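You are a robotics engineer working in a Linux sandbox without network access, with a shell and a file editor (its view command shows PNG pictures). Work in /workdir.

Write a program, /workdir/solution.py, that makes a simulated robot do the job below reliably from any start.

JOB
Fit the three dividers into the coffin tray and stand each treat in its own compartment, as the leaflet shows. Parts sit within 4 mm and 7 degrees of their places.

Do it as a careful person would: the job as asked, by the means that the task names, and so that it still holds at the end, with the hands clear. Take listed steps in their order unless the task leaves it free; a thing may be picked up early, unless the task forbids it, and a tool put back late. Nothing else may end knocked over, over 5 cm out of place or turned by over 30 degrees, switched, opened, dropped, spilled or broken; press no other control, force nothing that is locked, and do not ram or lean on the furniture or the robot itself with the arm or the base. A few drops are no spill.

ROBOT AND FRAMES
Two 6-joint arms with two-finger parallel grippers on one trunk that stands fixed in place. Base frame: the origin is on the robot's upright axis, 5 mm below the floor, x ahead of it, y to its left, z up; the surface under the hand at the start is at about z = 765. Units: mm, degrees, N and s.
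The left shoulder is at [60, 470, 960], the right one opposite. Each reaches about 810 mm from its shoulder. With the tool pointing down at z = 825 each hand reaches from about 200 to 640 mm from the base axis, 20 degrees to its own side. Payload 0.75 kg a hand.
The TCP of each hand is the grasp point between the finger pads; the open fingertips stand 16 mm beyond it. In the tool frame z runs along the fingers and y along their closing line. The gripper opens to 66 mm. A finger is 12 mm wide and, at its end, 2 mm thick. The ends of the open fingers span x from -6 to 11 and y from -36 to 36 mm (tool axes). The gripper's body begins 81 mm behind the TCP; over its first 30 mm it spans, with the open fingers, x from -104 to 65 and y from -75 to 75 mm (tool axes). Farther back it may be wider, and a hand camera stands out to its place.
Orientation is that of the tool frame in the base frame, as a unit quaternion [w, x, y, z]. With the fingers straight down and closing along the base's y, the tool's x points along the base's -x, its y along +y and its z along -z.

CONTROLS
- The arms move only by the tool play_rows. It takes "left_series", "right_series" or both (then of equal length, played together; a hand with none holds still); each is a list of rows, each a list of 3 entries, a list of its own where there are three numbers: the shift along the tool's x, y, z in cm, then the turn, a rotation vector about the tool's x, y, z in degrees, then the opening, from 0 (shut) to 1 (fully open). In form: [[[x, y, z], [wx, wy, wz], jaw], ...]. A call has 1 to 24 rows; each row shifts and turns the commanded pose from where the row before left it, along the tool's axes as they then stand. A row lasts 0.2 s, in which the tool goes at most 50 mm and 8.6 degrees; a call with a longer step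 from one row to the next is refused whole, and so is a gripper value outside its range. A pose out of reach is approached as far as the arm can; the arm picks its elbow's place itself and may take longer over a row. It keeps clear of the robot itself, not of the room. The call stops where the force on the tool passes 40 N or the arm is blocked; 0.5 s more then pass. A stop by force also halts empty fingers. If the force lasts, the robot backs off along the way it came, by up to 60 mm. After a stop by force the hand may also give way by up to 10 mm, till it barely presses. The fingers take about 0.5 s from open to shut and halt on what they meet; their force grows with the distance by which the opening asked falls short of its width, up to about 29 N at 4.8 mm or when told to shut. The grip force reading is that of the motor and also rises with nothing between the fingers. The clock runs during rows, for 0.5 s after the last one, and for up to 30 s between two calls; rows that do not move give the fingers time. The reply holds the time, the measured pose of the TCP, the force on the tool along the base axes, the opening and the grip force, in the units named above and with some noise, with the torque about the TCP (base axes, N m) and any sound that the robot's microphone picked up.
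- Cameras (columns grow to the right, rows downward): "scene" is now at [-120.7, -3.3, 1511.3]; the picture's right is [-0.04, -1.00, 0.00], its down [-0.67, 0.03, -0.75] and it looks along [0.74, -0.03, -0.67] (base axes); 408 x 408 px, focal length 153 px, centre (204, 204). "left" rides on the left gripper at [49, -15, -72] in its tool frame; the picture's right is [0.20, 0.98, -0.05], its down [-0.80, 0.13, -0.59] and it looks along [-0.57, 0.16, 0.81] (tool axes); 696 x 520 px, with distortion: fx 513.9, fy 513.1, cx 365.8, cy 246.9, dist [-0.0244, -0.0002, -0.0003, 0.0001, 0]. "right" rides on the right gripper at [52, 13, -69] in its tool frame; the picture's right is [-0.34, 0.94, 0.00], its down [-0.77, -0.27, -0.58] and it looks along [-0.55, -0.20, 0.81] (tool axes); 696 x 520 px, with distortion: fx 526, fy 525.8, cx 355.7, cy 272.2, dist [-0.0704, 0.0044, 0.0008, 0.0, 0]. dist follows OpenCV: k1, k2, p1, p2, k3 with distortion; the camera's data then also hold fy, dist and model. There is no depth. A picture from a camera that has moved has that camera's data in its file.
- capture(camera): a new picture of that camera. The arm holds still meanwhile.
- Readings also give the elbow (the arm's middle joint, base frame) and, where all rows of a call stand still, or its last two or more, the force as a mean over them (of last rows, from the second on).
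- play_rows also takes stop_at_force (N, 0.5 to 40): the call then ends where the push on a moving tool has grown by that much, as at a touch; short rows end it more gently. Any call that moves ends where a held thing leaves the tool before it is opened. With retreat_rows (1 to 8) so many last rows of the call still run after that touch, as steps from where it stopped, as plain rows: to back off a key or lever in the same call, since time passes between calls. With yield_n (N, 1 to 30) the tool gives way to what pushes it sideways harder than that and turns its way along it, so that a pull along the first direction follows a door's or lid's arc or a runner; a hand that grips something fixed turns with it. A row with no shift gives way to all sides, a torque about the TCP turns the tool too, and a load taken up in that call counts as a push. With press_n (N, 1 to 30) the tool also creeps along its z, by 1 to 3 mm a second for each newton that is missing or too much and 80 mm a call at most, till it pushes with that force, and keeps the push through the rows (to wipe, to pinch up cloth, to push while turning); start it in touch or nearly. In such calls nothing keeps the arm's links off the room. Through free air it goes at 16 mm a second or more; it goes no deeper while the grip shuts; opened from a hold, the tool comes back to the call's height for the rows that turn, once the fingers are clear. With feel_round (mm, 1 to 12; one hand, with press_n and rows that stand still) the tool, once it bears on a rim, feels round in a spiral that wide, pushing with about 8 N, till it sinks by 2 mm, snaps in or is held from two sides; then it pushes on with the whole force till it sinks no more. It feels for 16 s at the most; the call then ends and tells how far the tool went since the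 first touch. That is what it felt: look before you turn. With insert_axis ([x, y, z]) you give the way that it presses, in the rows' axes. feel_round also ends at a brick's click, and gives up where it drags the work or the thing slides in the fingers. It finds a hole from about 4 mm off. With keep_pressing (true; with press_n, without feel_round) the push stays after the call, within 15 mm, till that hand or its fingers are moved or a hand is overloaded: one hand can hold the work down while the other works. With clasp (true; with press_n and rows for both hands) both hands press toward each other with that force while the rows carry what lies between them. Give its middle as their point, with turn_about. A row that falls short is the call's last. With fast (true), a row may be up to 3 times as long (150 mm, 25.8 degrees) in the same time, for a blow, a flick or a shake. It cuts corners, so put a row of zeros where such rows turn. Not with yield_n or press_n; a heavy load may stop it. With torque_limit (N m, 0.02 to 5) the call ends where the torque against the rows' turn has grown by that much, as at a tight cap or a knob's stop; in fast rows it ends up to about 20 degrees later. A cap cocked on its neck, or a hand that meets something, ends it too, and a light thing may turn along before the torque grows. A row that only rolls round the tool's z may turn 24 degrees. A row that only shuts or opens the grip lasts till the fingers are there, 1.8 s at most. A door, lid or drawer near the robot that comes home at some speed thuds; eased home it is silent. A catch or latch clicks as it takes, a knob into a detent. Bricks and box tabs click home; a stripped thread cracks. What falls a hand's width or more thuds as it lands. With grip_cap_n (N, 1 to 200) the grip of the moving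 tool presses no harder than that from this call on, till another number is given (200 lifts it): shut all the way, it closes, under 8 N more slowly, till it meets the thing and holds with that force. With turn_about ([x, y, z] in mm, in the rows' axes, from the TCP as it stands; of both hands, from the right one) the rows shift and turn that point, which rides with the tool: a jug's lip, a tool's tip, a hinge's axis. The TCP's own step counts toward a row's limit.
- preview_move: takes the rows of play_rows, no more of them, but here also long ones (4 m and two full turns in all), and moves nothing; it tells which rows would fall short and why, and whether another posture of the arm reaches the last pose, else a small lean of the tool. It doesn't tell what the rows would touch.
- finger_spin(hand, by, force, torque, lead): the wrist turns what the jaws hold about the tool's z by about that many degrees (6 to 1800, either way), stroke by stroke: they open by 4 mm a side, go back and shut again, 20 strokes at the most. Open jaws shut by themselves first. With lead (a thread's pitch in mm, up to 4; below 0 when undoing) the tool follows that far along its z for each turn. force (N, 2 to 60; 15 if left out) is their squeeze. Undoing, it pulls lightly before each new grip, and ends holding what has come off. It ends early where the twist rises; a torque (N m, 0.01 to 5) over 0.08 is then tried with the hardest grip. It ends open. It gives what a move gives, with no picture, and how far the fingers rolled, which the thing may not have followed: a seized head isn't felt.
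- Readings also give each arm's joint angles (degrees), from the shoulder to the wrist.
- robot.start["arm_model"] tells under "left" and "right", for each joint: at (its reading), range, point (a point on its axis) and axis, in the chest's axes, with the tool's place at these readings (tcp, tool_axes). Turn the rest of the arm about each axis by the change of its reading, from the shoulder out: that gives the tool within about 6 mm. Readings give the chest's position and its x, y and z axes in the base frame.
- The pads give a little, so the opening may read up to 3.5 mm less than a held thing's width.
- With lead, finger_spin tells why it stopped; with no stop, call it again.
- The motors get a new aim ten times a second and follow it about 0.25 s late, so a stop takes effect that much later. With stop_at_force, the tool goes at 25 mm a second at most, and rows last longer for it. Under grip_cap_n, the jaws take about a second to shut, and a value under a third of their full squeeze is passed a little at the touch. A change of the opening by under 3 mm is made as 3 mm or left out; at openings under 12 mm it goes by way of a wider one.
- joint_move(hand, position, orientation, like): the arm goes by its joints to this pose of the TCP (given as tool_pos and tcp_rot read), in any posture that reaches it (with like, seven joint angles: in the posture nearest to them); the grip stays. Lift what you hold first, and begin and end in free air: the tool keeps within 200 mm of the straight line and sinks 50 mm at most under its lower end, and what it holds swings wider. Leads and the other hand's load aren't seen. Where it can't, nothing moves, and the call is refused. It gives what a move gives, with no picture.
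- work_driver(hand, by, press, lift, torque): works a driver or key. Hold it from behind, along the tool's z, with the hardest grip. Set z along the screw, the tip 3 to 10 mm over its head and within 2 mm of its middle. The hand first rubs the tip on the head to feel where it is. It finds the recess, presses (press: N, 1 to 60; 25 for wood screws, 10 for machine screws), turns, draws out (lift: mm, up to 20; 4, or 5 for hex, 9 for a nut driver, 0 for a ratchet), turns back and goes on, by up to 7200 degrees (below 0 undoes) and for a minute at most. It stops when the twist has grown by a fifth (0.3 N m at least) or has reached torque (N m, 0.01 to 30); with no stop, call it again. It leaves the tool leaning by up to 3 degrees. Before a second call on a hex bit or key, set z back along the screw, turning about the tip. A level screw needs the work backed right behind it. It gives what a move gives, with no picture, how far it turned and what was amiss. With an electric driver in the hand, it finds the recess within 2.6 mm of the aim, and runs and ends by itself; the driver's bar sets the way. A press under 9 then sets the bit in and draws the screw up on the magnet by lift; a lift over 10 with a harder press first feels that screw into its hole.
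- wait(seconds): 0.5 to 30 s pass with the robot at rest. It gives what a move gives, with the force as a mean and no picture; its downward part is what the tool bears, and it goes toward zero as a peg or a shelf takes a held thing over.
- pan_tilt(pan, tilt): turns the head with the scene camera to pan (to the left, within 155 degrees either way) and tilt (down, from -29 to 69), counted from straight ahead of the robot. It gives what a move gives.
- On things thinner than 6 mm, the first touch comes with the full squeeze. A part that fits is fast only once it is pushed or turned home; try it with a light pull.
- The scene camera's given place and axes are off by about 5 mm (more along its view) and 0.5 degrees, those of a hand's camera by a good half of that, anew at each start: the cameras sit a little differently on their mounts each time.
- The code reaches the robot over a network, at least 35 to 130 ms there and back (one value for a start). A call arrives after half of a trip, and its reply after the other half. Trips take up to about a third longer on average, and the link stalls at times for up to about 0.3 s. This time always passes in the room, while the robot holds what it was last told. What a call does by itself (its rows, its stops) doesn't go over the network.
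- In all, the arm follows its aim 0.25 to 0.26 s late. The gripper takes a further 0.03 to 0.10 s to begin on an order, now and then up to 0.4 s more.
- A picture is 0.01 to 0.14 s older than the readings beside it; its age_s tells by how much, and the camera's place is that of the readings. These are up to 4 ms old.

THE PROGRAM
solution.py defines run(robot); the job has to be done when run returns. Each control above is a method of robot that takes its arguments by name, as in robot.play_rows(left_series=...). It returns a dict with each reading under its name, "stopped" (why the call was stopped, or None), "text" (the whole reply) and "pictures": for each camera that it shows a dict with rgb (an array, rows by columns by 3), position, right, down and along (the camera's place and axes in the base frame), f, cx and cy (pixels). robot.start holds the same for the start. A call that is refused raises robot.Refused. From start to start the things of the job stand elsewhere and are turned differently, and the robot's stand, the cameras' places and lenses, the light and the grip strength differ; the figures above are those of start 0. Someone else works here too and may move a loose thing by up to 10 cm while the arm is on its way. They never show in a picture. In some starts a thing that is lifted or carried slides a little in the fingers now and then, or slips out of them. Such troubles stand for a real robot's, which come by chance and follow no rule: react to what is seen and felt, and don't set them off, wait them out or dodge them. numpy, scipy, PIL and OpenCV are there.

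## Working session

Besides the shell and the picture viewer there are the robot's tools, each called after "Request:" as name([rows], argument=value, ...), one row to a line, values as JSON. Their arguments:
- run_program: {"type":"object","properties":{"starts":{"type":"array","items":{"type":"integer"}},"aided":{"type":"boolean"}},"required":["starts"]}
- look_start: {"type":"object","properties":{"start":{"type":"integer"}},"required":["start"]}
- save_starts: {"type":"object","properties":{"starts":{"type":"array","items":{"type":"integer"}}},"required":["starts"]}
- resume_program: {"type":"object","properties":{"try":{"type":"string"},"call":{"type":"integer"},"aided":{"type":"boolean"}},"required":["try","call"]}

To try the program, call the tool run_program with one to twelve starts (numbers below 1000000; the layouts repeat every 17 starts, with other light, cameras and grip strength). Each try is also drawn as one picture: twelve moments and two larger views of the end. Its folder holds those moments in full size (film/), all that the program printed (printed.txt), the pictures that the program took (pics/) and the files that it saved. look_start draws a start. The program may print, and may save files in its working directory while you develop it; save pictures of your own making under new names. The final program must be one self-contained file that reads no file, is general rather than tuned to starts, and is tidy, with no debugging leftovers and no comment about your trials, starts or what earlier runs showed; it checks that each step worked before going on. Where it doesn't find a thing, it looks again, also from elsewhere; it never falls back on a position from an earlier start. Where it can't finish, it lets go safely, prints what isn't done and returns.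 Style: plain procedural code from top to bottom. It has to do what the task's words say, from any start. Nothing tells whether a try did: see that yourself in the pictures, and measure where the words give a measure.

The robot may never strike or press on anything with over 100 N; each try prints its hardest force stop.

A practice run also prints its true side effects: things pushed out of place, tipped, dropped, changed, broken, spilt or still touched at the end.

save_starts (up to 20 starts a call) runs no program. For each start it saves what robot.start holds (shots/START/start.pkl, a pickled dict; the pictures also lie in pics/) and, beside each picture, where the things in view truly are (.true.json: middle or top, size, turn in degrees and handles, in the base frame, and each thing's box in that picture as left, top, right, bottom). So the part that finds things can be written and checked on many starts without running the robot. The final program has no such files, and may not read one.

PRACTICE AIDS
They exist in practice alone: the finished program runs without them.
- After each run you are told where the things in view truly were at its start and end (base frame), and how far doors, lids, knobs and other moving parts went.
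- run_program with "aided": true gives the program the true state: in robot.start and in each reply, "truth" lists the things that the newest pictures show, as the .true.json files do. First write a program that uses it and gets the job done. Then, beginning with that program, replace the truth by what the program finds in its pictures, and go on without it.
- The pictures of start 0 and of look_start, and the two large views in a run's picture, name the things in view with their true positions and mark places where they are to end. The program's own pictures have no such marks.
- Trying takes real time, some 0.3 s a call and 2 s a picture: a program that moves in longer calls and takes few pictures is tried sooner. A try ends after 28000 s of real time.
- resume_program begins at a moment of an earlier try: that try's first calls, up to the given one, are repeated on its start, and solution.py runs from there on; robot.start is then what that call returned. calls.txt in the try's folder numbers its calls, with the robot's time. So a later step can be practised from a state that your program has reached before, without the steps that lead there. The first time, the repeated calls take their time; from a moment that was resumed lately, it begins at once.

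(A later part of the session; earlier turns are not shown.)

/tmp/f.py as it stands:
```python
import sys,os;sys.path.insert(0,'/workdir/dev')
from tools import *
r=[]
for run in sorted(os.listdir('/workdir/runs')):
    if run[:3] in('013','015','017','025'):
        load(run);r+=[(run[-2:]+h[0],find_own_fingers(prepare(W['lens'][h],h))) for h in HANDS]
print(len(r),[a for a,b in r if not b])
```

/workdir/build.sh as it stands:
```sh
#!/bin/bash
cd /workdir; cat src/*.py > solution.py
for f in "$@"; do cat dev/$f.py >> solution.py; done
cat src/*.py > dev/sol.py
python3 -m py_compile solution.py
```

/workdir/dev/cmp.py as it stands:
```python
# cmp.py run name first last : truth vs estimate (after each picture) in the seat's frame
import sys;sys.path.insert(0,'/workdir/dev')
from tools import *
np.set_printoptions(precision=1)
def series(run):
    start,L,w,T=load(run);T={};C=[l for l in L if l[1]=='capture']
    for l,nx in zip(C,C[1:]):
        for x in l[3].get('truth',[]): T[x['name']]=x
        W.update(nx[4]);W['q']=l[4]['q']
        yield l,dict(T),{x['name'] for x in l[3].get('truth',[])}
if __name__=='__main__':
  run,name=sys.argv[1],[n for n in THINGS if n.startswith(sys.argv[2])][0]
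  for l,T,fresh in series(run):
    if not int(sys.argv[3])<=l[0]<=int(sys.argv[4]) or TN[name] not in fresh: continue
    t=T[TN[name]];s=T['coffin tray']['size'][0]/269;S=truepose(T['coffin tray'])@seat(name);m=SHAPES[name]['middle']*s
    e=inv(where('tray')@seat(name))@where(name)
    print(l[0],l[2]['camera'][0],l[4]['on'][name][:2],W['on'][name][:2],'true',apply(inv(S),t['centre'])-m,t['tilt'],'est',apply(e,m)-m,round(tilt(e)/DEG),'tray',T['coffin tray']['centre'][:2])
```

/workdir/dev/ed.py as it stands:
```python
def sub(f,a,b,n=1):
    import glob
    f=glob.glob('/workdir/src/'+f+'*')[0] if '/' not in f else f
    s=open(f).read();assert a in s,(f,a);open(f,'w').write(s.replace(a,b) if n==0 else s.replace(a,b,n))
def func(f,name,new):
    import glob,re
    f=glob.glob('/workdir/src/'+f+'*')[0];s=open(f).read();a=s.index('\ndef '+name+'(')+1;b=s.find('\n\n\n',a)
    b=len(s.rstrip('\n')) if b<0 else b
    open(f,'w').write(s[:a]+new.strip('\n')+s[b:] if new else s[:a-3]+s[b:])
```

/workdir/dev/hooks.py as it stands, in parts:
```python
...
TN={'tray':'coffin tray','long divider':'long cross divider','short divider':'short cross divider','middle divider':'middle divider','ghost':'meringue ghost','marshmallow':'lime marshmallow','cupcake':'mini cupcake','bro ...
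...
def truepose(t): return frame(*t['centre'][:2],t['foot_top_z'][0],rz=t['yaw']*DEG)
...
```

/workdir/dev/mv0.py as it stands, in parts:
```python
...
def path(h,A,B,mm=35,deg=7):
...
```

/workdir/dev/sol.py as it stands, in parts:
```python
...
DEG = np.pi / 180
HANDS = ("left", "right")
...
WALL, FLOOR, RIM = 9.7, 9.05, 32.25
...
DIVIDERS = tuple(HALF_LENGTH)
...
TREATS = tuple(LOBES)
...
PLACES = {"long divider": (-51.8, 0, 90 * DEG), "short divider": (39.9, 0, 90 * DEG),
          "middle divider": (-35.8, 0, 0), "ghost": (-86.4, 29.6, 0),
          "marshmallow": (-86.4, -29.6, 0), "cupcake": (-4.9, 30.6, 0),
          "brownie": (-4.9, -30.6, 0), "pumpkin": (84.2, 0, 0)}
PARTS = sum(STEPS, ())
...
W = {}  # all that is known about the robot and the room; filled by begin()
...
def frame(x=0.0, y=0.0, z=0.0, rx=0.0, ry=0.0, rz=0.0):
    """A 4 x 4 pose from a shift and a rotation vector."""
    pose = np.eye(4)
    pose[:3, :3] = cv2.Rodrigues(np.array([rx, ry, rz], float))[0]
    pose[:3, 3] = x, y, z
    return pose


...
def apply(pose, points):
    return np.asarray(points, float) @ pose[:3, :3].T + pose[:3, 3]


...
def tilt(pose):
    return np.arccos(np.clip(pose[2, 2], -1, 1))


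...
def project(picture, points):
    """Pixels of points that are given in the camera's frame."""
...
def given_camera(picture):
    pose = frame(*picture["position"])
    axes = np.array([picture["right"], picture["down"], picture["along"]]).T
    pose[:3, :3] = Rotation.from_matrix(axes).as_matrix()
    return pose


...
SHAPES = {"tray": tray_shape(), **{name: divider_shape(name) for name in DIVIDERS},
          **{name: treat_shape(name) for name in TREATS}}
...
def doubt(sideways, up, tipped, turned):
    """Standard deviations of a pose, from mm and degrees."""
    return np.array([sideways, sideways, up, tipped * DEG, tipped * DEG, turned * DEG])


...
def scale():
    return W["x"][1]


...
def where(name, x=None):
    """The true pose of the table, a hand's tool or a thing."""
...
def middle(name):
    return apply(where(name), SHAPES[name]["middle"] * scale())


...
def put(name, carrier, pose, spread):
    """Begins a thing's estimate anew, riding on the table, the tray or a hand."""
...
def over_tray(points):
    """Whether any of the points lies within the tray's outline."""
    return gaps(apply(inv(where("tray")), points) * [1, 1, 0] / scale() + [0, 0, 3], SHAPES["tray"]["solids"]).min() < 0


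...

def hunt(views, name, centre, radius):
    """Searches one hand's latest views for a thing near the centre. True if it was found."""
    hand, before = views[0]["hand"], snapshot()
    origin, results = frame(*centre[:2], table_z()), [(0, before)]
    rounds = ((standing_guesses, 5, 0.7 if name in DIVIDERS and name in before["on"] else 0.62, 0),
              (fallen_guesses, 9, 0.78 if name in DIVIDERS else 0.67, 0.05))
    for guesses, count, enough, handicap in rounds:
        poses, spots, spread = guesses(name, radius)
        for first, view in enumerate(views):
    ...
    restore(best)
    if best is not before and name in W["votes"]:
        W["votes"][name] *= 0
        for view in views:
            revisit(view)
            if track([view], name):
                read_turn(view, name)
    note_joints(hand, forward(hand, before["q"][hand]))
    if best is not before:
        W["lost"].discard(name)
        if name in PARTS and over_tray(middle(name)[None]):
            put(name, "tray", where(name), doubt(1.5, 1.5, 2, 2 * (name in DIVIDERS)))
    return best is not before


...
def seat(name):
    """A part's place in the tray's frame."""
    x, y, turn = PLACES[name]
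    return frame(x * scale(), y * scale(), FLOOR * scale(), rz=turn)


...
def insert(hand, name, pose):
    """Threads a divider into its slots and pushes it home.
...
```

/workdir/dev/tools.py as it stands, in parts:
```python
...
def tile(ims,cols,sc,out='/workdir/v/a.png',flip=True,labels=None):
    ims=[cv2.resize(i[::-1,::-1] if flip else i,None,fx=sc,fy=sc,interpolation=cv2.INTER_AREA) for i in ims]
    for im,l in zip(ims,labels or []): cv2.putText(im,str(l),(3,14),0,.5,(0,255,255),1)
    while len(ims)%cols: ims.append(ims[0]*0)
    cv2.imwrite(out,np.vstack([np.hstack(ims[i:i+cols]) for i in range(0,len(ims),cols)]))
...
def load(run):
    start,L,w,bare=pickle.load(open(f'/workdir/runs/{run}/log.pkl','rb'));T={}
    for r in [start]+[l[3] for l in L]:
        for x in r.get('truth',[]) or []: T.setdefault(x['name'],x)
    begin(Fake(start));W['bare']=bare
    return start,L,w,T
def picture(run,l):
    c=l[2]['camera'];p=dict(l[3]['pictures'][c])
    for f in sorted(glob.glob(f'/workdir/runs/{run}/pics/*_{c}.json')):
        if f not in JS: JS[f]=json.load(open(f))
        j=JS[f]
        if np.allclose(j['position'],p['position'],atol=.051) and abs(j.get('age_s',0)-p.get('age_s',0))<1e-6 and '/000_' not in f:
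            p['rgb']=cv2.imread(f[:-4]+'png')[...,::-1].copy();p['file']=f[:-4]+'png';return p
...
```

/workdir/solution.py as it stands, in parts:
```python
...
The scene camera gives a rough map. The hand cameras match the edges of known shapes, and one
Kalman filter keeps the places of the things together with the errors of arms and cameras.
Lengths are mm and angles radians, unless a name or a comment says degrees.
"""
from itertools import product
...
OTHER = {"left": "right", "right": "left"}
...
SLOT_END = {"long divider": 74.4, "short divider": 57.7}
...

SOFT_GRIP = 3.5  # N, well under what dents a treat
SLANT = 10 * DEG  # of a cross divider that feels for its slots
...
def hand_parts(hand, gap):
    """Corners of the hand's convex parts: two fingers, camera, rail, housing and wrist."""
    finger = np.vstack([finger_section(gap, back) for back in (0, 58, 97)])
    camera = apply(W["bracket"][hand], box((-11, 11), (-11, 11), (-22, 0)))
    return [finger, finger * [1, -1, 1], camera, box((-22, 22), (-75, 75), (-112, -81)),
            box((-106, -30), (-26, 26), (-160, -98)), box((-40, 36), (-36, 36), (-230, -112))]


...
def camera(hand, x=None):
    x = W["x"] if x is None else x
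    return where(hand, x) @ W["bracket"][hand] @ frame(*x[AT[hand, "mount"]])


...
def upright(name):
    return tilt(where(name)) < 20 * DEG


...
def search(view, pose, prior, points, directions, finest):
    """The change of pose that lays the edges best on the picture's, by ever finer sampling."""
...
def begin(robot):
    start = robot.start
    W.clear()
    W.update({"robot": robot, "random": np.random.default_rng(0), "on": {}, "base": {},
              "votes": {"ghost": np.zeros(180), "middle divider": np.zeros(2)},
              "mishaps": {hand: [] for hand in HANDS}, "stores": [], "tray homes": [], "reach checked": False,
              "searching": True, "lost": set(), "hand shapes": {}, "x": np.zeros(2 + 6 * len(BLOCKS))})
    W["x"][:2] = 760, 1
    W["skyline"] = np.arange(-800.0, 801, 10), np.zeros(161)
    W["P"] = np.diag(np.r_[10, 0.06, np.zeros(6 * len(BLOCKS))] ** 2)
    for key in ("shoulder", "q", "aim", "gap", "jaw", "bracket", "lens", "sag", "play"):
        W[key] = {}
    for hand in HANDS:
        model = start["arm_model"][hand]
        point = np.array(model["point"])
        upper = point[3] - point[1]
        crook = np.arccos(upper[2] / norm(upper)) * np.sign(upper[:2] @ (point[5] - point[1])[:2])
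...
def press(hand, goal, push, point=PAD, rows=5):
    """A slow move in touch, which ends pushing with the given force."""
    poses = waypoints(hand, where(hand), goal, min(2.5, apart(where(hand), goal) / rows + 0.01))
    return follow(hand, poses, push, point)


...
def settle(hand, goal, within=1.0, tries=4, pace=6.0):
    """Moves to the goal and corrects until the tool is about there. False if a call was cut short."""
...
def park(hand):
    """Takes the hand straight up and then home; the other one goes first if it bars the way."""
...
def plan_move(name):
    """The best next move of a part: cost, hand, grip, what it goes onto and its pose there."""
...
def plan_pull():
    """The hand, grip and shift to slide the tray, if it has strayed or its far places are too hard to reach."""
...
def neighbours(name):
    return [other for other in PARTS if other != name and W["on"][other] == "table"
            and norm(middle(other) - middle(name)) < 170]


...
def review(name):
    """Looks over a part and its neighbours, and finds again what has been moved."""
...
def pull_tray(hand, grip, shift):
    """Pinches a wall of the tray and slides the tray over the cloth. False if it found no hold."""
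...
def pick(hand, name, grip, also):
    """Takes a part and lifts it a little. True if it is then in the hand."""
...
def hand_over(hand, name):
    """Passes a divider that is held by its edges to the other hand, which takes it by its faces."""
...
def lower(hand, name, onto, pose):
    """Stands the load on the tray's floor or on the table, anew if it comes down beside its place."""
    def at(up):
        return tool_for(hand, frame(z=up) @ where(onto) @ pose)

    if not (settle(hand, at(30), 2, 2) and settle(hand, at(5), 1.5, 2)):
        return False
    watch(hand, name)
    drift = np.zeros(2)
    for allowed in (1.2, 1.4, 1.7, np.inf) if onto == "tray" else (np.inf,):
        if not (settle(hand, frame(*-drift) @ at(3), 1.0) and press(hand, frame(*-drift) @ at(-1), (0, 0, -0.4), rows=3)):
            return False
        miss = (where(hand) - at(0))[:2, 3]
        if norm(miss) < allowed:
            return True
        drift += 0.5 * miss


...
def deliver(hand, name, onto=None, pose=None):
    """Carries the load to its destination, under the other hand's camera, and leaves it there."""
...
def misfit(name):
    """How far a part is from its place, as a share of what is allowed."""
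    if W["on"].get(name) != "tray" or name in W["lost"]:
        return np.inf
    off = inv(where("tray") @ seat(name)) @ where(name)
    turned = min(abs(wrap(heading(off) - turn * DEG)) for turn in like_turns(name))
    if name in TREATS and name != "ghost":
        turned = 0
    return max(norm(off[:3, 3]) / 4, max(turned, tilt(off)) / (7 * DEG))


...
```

Request:
resume_program(try="027_start79", call=512, aided=true)

```text
start 79: the program ran to its end; ended at 1127 s after 140 calls; force stops 0; side effects: none; picture: runs/029_start79/film.png
truly, at the start (base frame, mm): coffin tray middle [368.0, 14.0, 773.0], turned -99.0 degrees; long cross divider middle [416.0, -269.0, 777.0], turned -165.0 degrees; short cross divider middle [394.0, -188.0, 777.0], turned -165.0 degrees; middle divider middle [405.0, -229.0, 777.0], turned -165.0 degrees; meringue ghost middle [570.0, 349.0, 790.0], turned -16.0 degrees; lime marshmallow middle [560.0, 261.0, 783.0], turned -151.0 degrees; mini cupcake middle [526.0, 191.0, 789.0], turned 23.0 degrees; cobweb brownie middle [486.0, 231.0, 780.0], turned -46.0 degrees; pumpkin cake middle [644.0, 308.0, 785.0], turned 131.0 degrees; white serving slab middle [558.0, 275.0, 761.0], turned -42.0 degrees; divider holder middle [405.0, -229.0, 763.0], turned -75.0 degrees; sweets board leaflet middle [655.0, -103.0, 881.0], turned -88.0 degrees; black flask middle [702.0, 389.0, 870.0], turned 63.0 degrees; blueberry middle [784.0, 208.0, 817.0], turned -48.0 degrees; blueberry middle [787.0, 195.0, 817.0], turned -81.0 degrees; strawberry middle [803.0, 262.0, 827.0], turned -10.0 degrees
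truly, at the end (base frame, mm): coffin tray middle [368.0, 10.0, 773.0], turned -97.0 degrees; long cross divider middle [375.0, 62.0, 780.0], turned 173.0 degrees; short cross divider middle [364.0, -30.0, 780.0], turned -7.0 degrees; middle divider middle [373.0, 46.0, 780.0], turned -97.0 degrees; meringue ghost middle [409.0, 93.0, 790.0], turned -97.0 degrees; lime marshmallow middle [351.0, 100.0, 783.0], turned 127.0 degrees; mini cupcake middle [400.0, 12.0, 789.0], turned 92.0 degrees; cobweb brownie middle [339.0, 20.0, 780.0], turned -127.0 degrees; pumpkin cake middle [357.0, -74.0, 785.0], turned 79.0 degrees; pizza box lid middle [448.0, 633.0, 794.0], turned to -0.0 degrees (shut 0.0, open 125.0); pizza box middle [432.0, 632.0, 776.0], turned 93.0 degrees; divider holder middle [405.0, -229.0, 763.0], turned -75.0 degrees; white serving slab middle [558.0, 275.0, 761.0], turned -42.0 degrees; flask cap middle [702.0, 389.0, 977.0], turned 63.0 degrees
truly, parts that move: pizza box lid turns from 0 (shut) to 125 (open) degrees: -0 at the start, -0 to -0 on the way, -0 at the end
25-25 hunt sho 13
130-138 inspect ['cupcake']
True ['cupcake']
VERDICT OK lon 0.7/0/0 sho 0.9/0/0 mid 0.6/0/0 gho 0.8/0/0 mar 2.0/0/0 cup 1.2/0/0 bro 1.7/0/0 pum 0.7/0/0
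cpu 48 calls 140
```

```bash
cd /workdir && cat > /tmp/e.py <<'EOF'
import sys;sys.path.insert(0,'/workdir/dev')
from ed import *
sub('55','''    if best is not before:
        W["lost"].discard(name)
        if name in PARTS and over_tray(middle(name)[None]):
            put(name, "tray", where(name), doubt(1.5, 1.5, 2, 2 * (name in DIVIDERS)))
    return best is not before
''','''    if best is not before:
        note_found(name)
    return best is not before
''')
sub('55','''def hunt(views''','''def note_found(name):
    """A part that was found in the tray rides on it from now on, a standing treat on its floor."""
    W["lost"].discard(name)
    if name in PARTS and over_tray(middle(name)[None]):
        height = where(name)[2, 3] - where("tray")[2, 3] - FLOOR * scale()
        if name in TREATS and tilt(where(name)) < 3 * DEG and abs(height) < 7:
            put(name, "tray", frame(z=-height) @ where(name), doubt(2.5, 0.4, 0.5, 0))
        else:
            put(name, "tray", where(name), doubt(1.5, 1.5, 2, 2 * (name in DIVIDERS)))


def hunt(views''')
EOF
python3 /tmp/e.py && ./build.sh hooks trace && cat > dev/t_down.py <<'EOF'
# set-down error of treats: truth and estimate after release, and at the very end
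import sys,os;sys.path.insert(0,'/workdir/dev')
from cmp import *
rows=[]
for run in [r for r in sorted(os.listdir('/workdir/runs')) if r[:3] in sys.argv[1:]]:
    prev=None;name=None
    for l,T,fresh in series(run):
        held=[n for n,c in l[4]['on'].items() if c in HANDS]
        if held: name=held[0];hand=l[4]['on'][name]
        if 'release' in l[3]['stack'] and prev is not None and 'release' in prev[3]['stack'] and name in TREATS and W['on'][name]=='tray':
            t=T[TN[name]];s=T['coffin tray']['size'][0]/269;S=truepose(T['coffin tray'])@frame(PLACES[name][0]*s,PLACES[name][1]*s,FLOOR*s);m=SHAPES[name]['middle']*s
            e=inv(where('tray')@seat(name))@where(name);tr=(apply(inv(S),t['centre'])-m)
            rows.append((run,l[0],name,tr[:2],(apply(e,m)-m)[:2],(where(hand)[:3,:3].T@S[:3,:3]@(tr*[1,1,0]))[:2]))
        prev=l
for n in TREATS:
    R=[r for r in rows if r[2]==n];t=np.array([r[3] for r in R]);e=np.array([r[4] for r in R]);k=np.array([r[5] for r in R])
    print(n[:4],len(R),'true',np.percentile(norm(t,axis=1),[50,90,100]),'tool xy mean',k.mean(0),'sd',k.std(0),'est-true',(e-t).mean(0),(e-t).std(0))
for r in rows:
    if norm(r[3])>2.8: print(r[:3],r[3],r[4])
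EOF
python3 dev/t_down.py 015 017 025
```

```text
Traceback (most recent call last):
  File "/workdir/dev/t_down.py", line 10, in <module>
    if 'release' in l[3]['stack'] and prev is not None and 'release' in prev[3]['stack'] and name in TREATS and W['on'][name]=='tray':
                    ~~~~^^^^^^^^^
KeyError: 'stack'
```

```bash
cd /workdir && python3 - <<'EOF'
s=open('dev/t_down.py').read()
s=s.replace("if 'release' in l[3]['stack'] and prev is not None and 'release' in prev[3]['stack'] and name","since=0 if held else since+1\n        if since==2 and name").replace("prev=None;name=None","prev=None;name=None;since=9")
open('dev/t_down.py','w').write(s)
EOF
python3 dev/t_down.py 015 017 025
```

```text
mars 29 true [0.9 2.4 3.4] tool xy mean [-0.2  0.2] sd [0.8 1.1] est-true [-0.3 -0.1] [0.4 0.6]
ghos 30 true [1.2 2.4 2.9] tool xy mean [-0.2 -0.3] sd [1.1 0.8] est-true [-0.2 -0. ] [0.4 0.5]
brow 33 true [1.2 2.7 5.7] tool xy mean [-0.1  0.1] sd [1.4 1.3] est-true [-0.2  0.1] [0.5 0.4]
cupc 34 true [1.2 2.3 4.8] tool xy mean [-0.1 -0.1] sd [1.2 1.1] est-true [-0.3  0.4] [0.6 0.6]
pump 31 true [1.3 2.4 4.4] tool xy mean [0.3 0.2] sd [1.  1.2] est-true [-0.2  0. ] [0.5 0.5]
('015_start53', 291, 'marshmallow') [1.5 3. ] [1.7 1.5]
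('015_start57', 430, 'cupcake') [-3.6  3.2] [-4.4  2.8]
('015_start57', 517, 'brownie') [-5.7  0.3] [-5.9  1.1]
('015_start61', 436, 'cupcake') [0.7 3.5] [-0.   4.8]
('017_start66', 299, 'ghost') [ 0.9 -2.7] [ 1.3 -2.4]
('017_start68', 330, 'cupcake') [-0.1  4. ] [-0.2  4.4]
('017_start68', 447, 'brownie') [ 0.9 -4.2] [ 0.4 -3.5]
('017_start68', 558, 'pumpkin') [-3.2 -3.1] [-2.9 -3.2]
('025_start70', 248, 'ghost') [ 2.9 -0. ] [ 2.2 -0.9]
('025_start80', 525, 'brownie') [-1.4  3.6] [-2.4  2.8]
```

```bash
cd /workdir && python3 - <<'EOF'
import sys;sys.path.insert(0,'/workdir/dev')
from tools import *
ims=[]
for i in range(69,81):
    run='025_start%d'%i;start,L,w,T=load(run);c=np.array(T['sweets board leaflet']['centre']);best=None
    a=T['sweets board leaflet']['yaw']*DEG;u=np.array([np.cos(a),np.sin(a),0])
    pts=np.array([c+s*u+[0,0,z] for s in np.linspace(-190,190,9) for z in (-100,-50,0,50)])
    for l in L:
        if l[1]!='capture' or l[2]['camera']=='scene' or any(v in HANDS for v in l[4]['on'].values()): continue
        p=l[3]['pictures'][l[2]['camera']];uv=project(p,apply(inv(given_camera(p)),pts));k=((uv[:,0]>110)&(uv[:,0]<590)&(uv[:,1]>0)&(uv[:,1]<520)).sum()
        if 'release' not in l[3]['stack'] and (best is None or k>best[0]): best=k,l
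    ims.append(picture(run,best[1])['rgb'][200:,60:640,::-1].copy())
tile(ims,3,.85,labels=list(range(69,81)))
EOF
```

```text
(no output)
```

View /workdir/v/a.png

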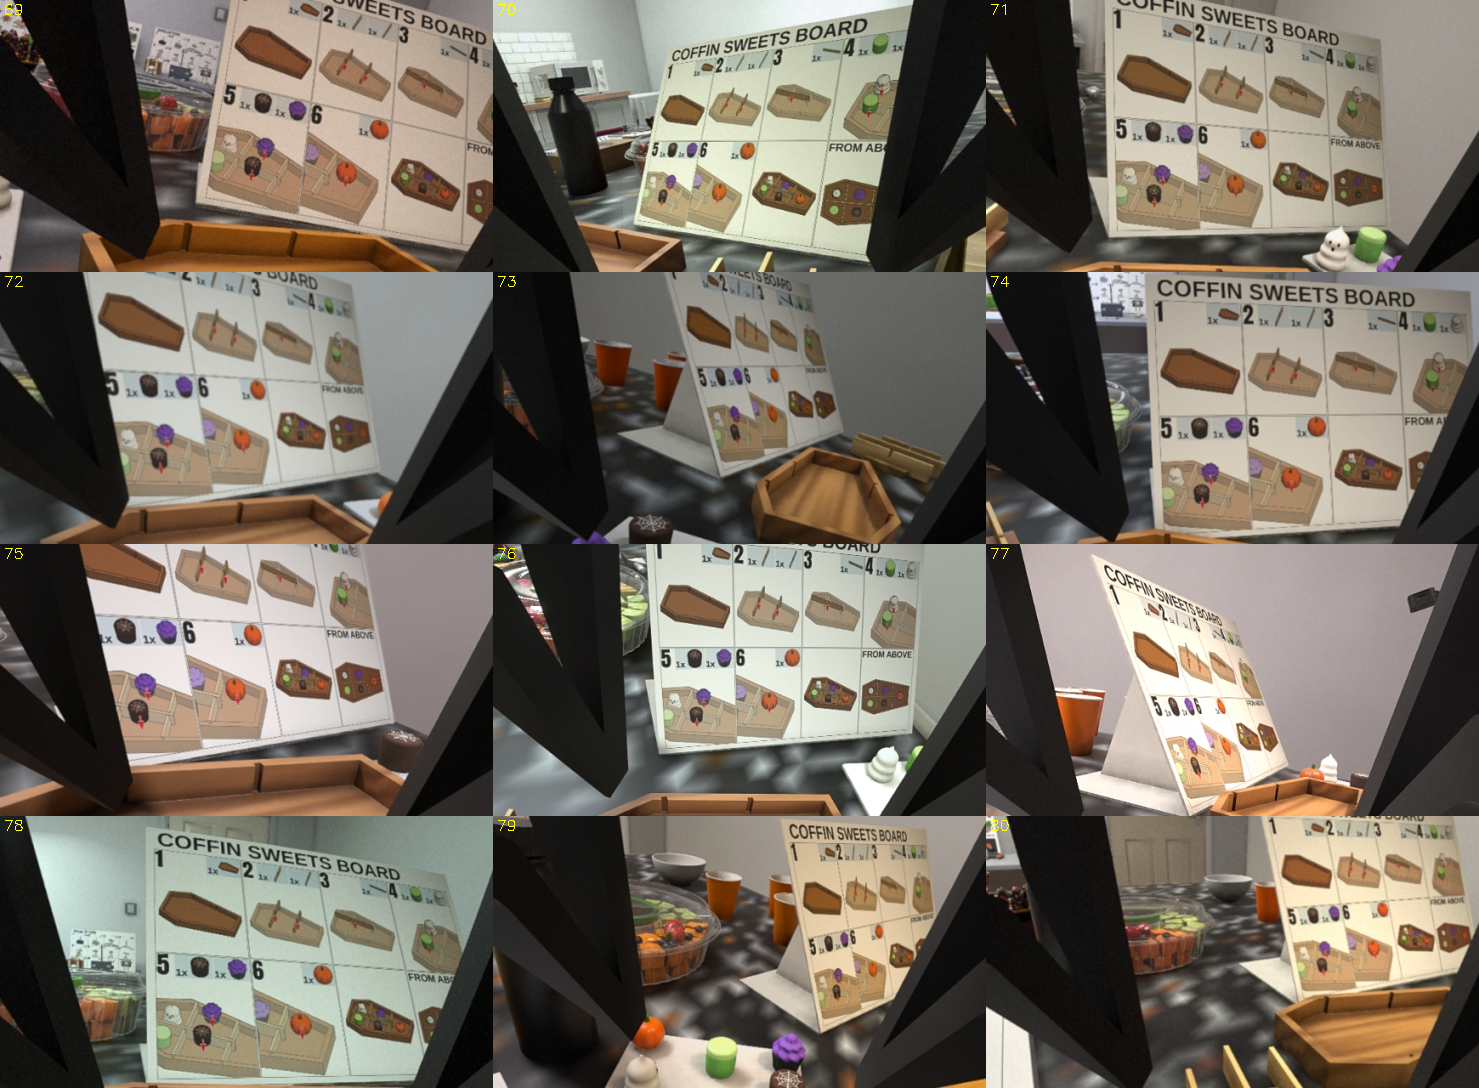

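```bash
cd /workdir && cat > /tmp/e.py <<'EOF'
import sys;sys.path.insert(0,'/workdir/dev')
from ed import *
func('80','bring','''
def move_part(name, watched):
    """Plans and tries one move of a part, with an eye on the watched ones. False if there is no plan."""
    plan, fallen, source = plan_move(name), not upright(name), W["on"][name]
    if plan is None:
        return False
    _, hand, grip, onto, pose = plan
    park(OTHER[hand])
    if pick(hand, name, grip, watched):
        if onto not in HANDS:
            deliver(hand, name, onto, pose)
        elif hand_over(hand, name):
            deliver(onto, name)
        if fallen and name in TREATS:
            W["lost"].add(name)  # only a new search tells for sure which way up it is now
        if name == "middle divider" and W["on"][name] != "tray" and not source == onto == "table":
            W["lost"].update(SLOT_END)  # it may have taken the cross dividers along
    return True


def bring(name):
    """Moves a part, by way of the table or the other hand if need be, till it sits in its place.

    The middle divider needs both cross dividers seated, and they can't be lifted from under it.
    """
    for attempt in range(12):
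        covered = W["on"]["middle divider"] == "tray"
        if name == "middle divider" and not covered and not all(bring(cross) for cross in SLOT_END):
            break
        if misfit(name) < GOOD_FIT or not review(name):
            break
        if misfit(name) < GOOD_FIT + 0.03 * attempt or (name in SLOT_END and covered):
            break
        pull = plan_pull()
        W["reach checked"] = pull is None or pull_tray(*pull)
        if pull is None and not move_part(name, neighbours(name) if attempt < 2 else ()):
            if misfit(name) > 1:
                W["lost"].add(name)  # something else may have been taken for it
            break
    return misfit(name) < 1
''')
sub('00','''SOFT_GRIP = 3.5''','''TOLERANCE, ANGLE_TOLERANCE = 4.0, 7 * DEG
GOOD_FIT = 0.6  # a part that uses more than this share of the tolerances is placed anew
SOFT_GRIP = 3.5''')
sub('80','''    return max(norm(off[:3, 3]) / 4, max(turned, tilt(off)) / (7 * DEG))''','''    return max(norm(off[:3, 3]) / TOLERANCE, max(turned, tilt(off)) / ANGLE_TOLERANCE)''')
sub('60','''    W["x"][:2] = 760, 1
''','''    W["x"][:2] = 760, 1  # first guesses of table height and scale, which the cameras then measure
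''')
sub('00','''Kalman filter keeps the places of the things together with the errors of arms and cameras.
''','''Kalman filter keeps the places of the things together with the errors of arms and cameras.
One hand places each part while the other hand's camera watches; the job itself is at the end.
''')
EOF
python3 /tmp/e.py && ./build.sh && awk 'length>120{print FILENAME": "FNR": "length}' src/*.py; python3 - <<'EOF'
import ast,re,collections
s=open('/workdir/solution.py').read();t=ast.parse(s)
loads=collections.Counter(n.id for n in ast.walk(t) if isinstance(n,ast.Name) and isinstance(n.ctx,ast.Load))
top=[n.name for n in t.body if isinstance(n,ast.FunctionDef)]+[x.id for n in t.body if isinstance(n,ast.Assign) for x in ast.walk(n.targets[0]) if isinstance(x,ast.Name)]
print('unused',[n for n in top if not loads[n]],'dups',[n for n,c in collections.Counter(top).items() if c>1])
import builtins
for f in [n for n in t.body if isinstance(n,ast.FunctionDef)]:
    st={n.id for n in ast.walk(f) if isinstance(n,ast.Name) and isinstance(n.ctx,ast.Store)}|{a.arg for a in ast.walk(f) if isinstance(a,ast.arg)}|{n.name for n in ast.walk(f) if isinstance(n,ast.FunctionDef) and n is not f}
    ld={n.id for n in ast.walk(f) if isinstance(n,ast.Name) and isinstance(n.ctx,ast.Load)}
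    u=st-ld-{'_'};g=ld-st-set(top)-set(dir(builtins))-{'np','cv2','inv','norm','product','ConvexHull','Rotation','refusal'};sh=st&set(top)
    if u or g or sh: print(f.name,u,g,sh)
print(collections.Counter(re.findall(r'W\["([\w ]+)"\]',s)))
print([l.strip() for l in s.split('\n') if re.search(r'print\(|open\(|truth|pickle|start \d|TODO',l)]);print(len(s.split('\n')))
EOF
grep -n "#" solution.py | grep -v -- "------" | cut -c1-170
```

```text
src/80_job.py: 211: 122
unused ['run'] dups []
divider_shape set() set() {'above'}
hand_parts set() set() {'camera'}
note_joints set() set() {'read_pose'}
finger_mask set() set() {'corners'}
nearest_edges set() set() {'pick'}
Counter({'on': 24, 'lost': 19, 'P': 16, 'x': 15, 'gap': 10, 'q': 10, 'aim': 10, 'shoulder': 8, 'bracket': 6, 'votes': 6, 'skyline': 6, 'searching': 6, 'sag': 5, 'mishaps': 5, 'links': 4, 'base': 4, 'robot': 4, 'stores': 4, 'jaw': 4, 'lens': 4, 'play': 4, 'tray homes': 4, 'hand shapes': 3, 'reach checked': 3, 'bare': 2, 'random': 1})
['print("The robot refused a call:", refusal)', 'print("Not in place: " + ", ".join(undone) if undone else "All dividers and treats are in place.")']
2095
21:PAD = np.array([2.7, 0.0, 11.0])  # middle of the finger pads in the tool frame
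23:# Shapes at nominal size; their common scale is measured. A thing's frame is in the middle of its
24:# foot. The tray's x runs from its head to its foot, a divider's x along its length.
34:# A treat is a stack of convex lobes, each a profile of (radius, height) turned about z.
51:FACE = np.array([[-5.0, -13.3, 34.2], [5.0, -13.3, 34.2], [0, -14.0, 27.7]])  # the ghost's eyes and mouth
53:# Bounds of each thing's tints under neutral light.
58:TOP_TINT = {"marshmallow": 0.22, "brownie": 0.11, "pumpkin": 0.27}  # their tops are less red or green than this
60:# The leaflet: its steps, and each part's x, y and turn in the tray's frame.
69:SEARCH_ORDER = sorted(THINGS, key=lambda name: name == "ghost")  # white on white is hardest to see
72:GOOD_FIT = 0.6  # a part that uses more than this share of the tolerances is placed anew
73:SOFT_GRIP = 3.5  # N, well under what dents a treat
74:SLANT = 10 * DEG  # of a cross divider that feels for its slots
75:PULL = 40.0  # how far the tray may be drawn toward the robot
77:W = {}  # all that is known about the robot and the room; filled by begin()
181:# The range in which each joint works well: not stretched out, not folded against the body.
361:# The filter's state: table height and scale, then six numbers for each of these.
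497:RADII = (24, 12, 6, 3, 1.5)  # px by which the levels of the edge maps forgive a miss
498:UNSEEN = 90  # an edge map's value where the picture tells nothing
1026:STIFFNESS = np.array([80, 80, 80, 40, 40, 10]) * 1000.0  # N mm per radian
1027:HAND_LOAD = (0, 0, -2.85), (11, 0, -84)  # the weight that the motors don't allow for, and its place
1028:SAG = np.array([0, 0.22, 0, 0, 0, 0]) * DEG  # how far each joint usually rests past its aim
1029:PLAY = np.array([0.3, 0.76, 0.37, 0.08, 0.08, 0.2]) * DEG  # how far friction keeps it short of that
1058:    W["x"][:2] = 760, 1  # first guesses of table height and scale, which the cameras then measure
2031:            W["lost"].add(name)  # only a new search tells for sure which way up it is now
2033:            W["lost"].update(SLOT_END)  # it may have taken the cross dividers along
2054:                W["lost"].add(name)  # something else may have been taken for it
```

```bash
cd /workdir && cat > /tmp/e.py <<'EOF'
import sys,re,glob;sys.path.insert(0,'/workdir/dev')
from ed import *
def rename(f,fn,a,b):
    f=glob.glob('/workdir/src/'+f+'*')[0];s=open(f).read();i=s.index('\ndef '+fn+'(');j=s.find('\n\n\n',i+1)
    open(f,'w').write(s[:i]+re.sub(r'\b%s\b'%a,b,s[i:j])+s[j:])
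rename('20','divider_shape','above','top');rename('20','divider_shape','below','bottom')
rename('30','note_joints','read_pose','reading');rename('40','finger_mask','corners','tips');rename('40','nearest_edges','pick','peak')
sub('40','tips = apply(inv(camera(hand)) @ where(hand), finger)','hull = apply(inv(camera(hand)) @ where(hand), finger)')
sub('40','(tips[:, None] * share + tips * (1 - share))','(hull[:, None] * share + hull * (1 - share))')
sub('20','    camera = apply(W["bracket"]','    eye = apply(W["bracket"]');sub('20','[1, -1, 1], camera, box','[1, -1, 1], eye, box')
sub('80','''        if not (settle(hand, frame(*-drift) @ at(3), 1.0) and press(hand, frame(*-drift) @ at(-1), (0, 0, -0.4), rows=3)):
''','''        back = frame(*-drift)
        if not (settle(hand, back @ at(3), 1.0) and press(hand, back @ at(-1), (0, 0, -0.4), rows=3)):
''')
EOF
python3 /tmp/e.py && ./build.sh && awk 'length>120{print FILENAME": "FNR": "length}' src/*.py; diff <(cat bak/src_027/{20,30,40}*.py) <(cat src/{20,30,40}*.py) | grep '^>' ; ls runs/025_start79 runs/025_start79/film runs/002_start1; tail -c 300 solution.py
```

```text
>     bottom, top = [], [(-x, HEIGHT - z) for x, z in notch]
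>         bottom = [(PLACES[cross][0] - PLACES[name][0] + x, z) for cross in SLOT_END for x, z in notch]
>         top = []
>     outline = ([(-half, bevel), (bevel - half, 0)] + bottom
>                + [(half - bevel, 0), (half, bevel), (half, HEIGHT)] + top + [(-half, HEIGHT)])
>     eye = apply(W["bracket"][hand], box((-11, 11), (-11, 11), (-22, 0)))
>     return [finger, finger * [1, -1, 1], eye, box((-22, 22), (-75, 75), (-112, -81)),
> def note_joints(hand, reading):
>     q = inverse(hand, reading)
>         hull = apply(inv(camera(hand)) @ where(hand), finger)
>         points = (hull[:, None] * share + hull * (1 - share)).reshape(-1, 3)
>     peak = np.arange(len(uv)), merit.argmax(1)
>     before, here, after = before[peak], here[peak], after[peak]
>     return way[peak[1]] + fine, (merit[peak] > 0) * here ** 2 / (here ** 2 + 0.015 ** 2)
runs/002_start1:
pics

runs/025_start79:
calls.txt
film
film.png
log.pkl
notes.txt
pics
printed.txt
solution.py

runs/025_start79/film:
00_0s.png
01_21s.png
02_66s.png
03_104s.png
04_131s.png
05_171s.png
06_227s.png
07_283s.png
08_351s.png
09_438s.png
10_571s.png
11_635s.png
t refused a call:", refusal)
    for hand in HANDS:
        if held_by(hand):
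            put_away(hand, held_by(hand))
        park(hand)
    undone = [name for name in PARTS if misfit(name) > 1]
    print("Not in place: " + ", ".join(undone) if undone else "All dividers and treats are in place.")
```

```bash
cd /workdir && cp -r src bak/src_030 && md5sum solution.py
```

```text
1d171f65710b1b3ab65f9bc28ab60154  solution.py
```

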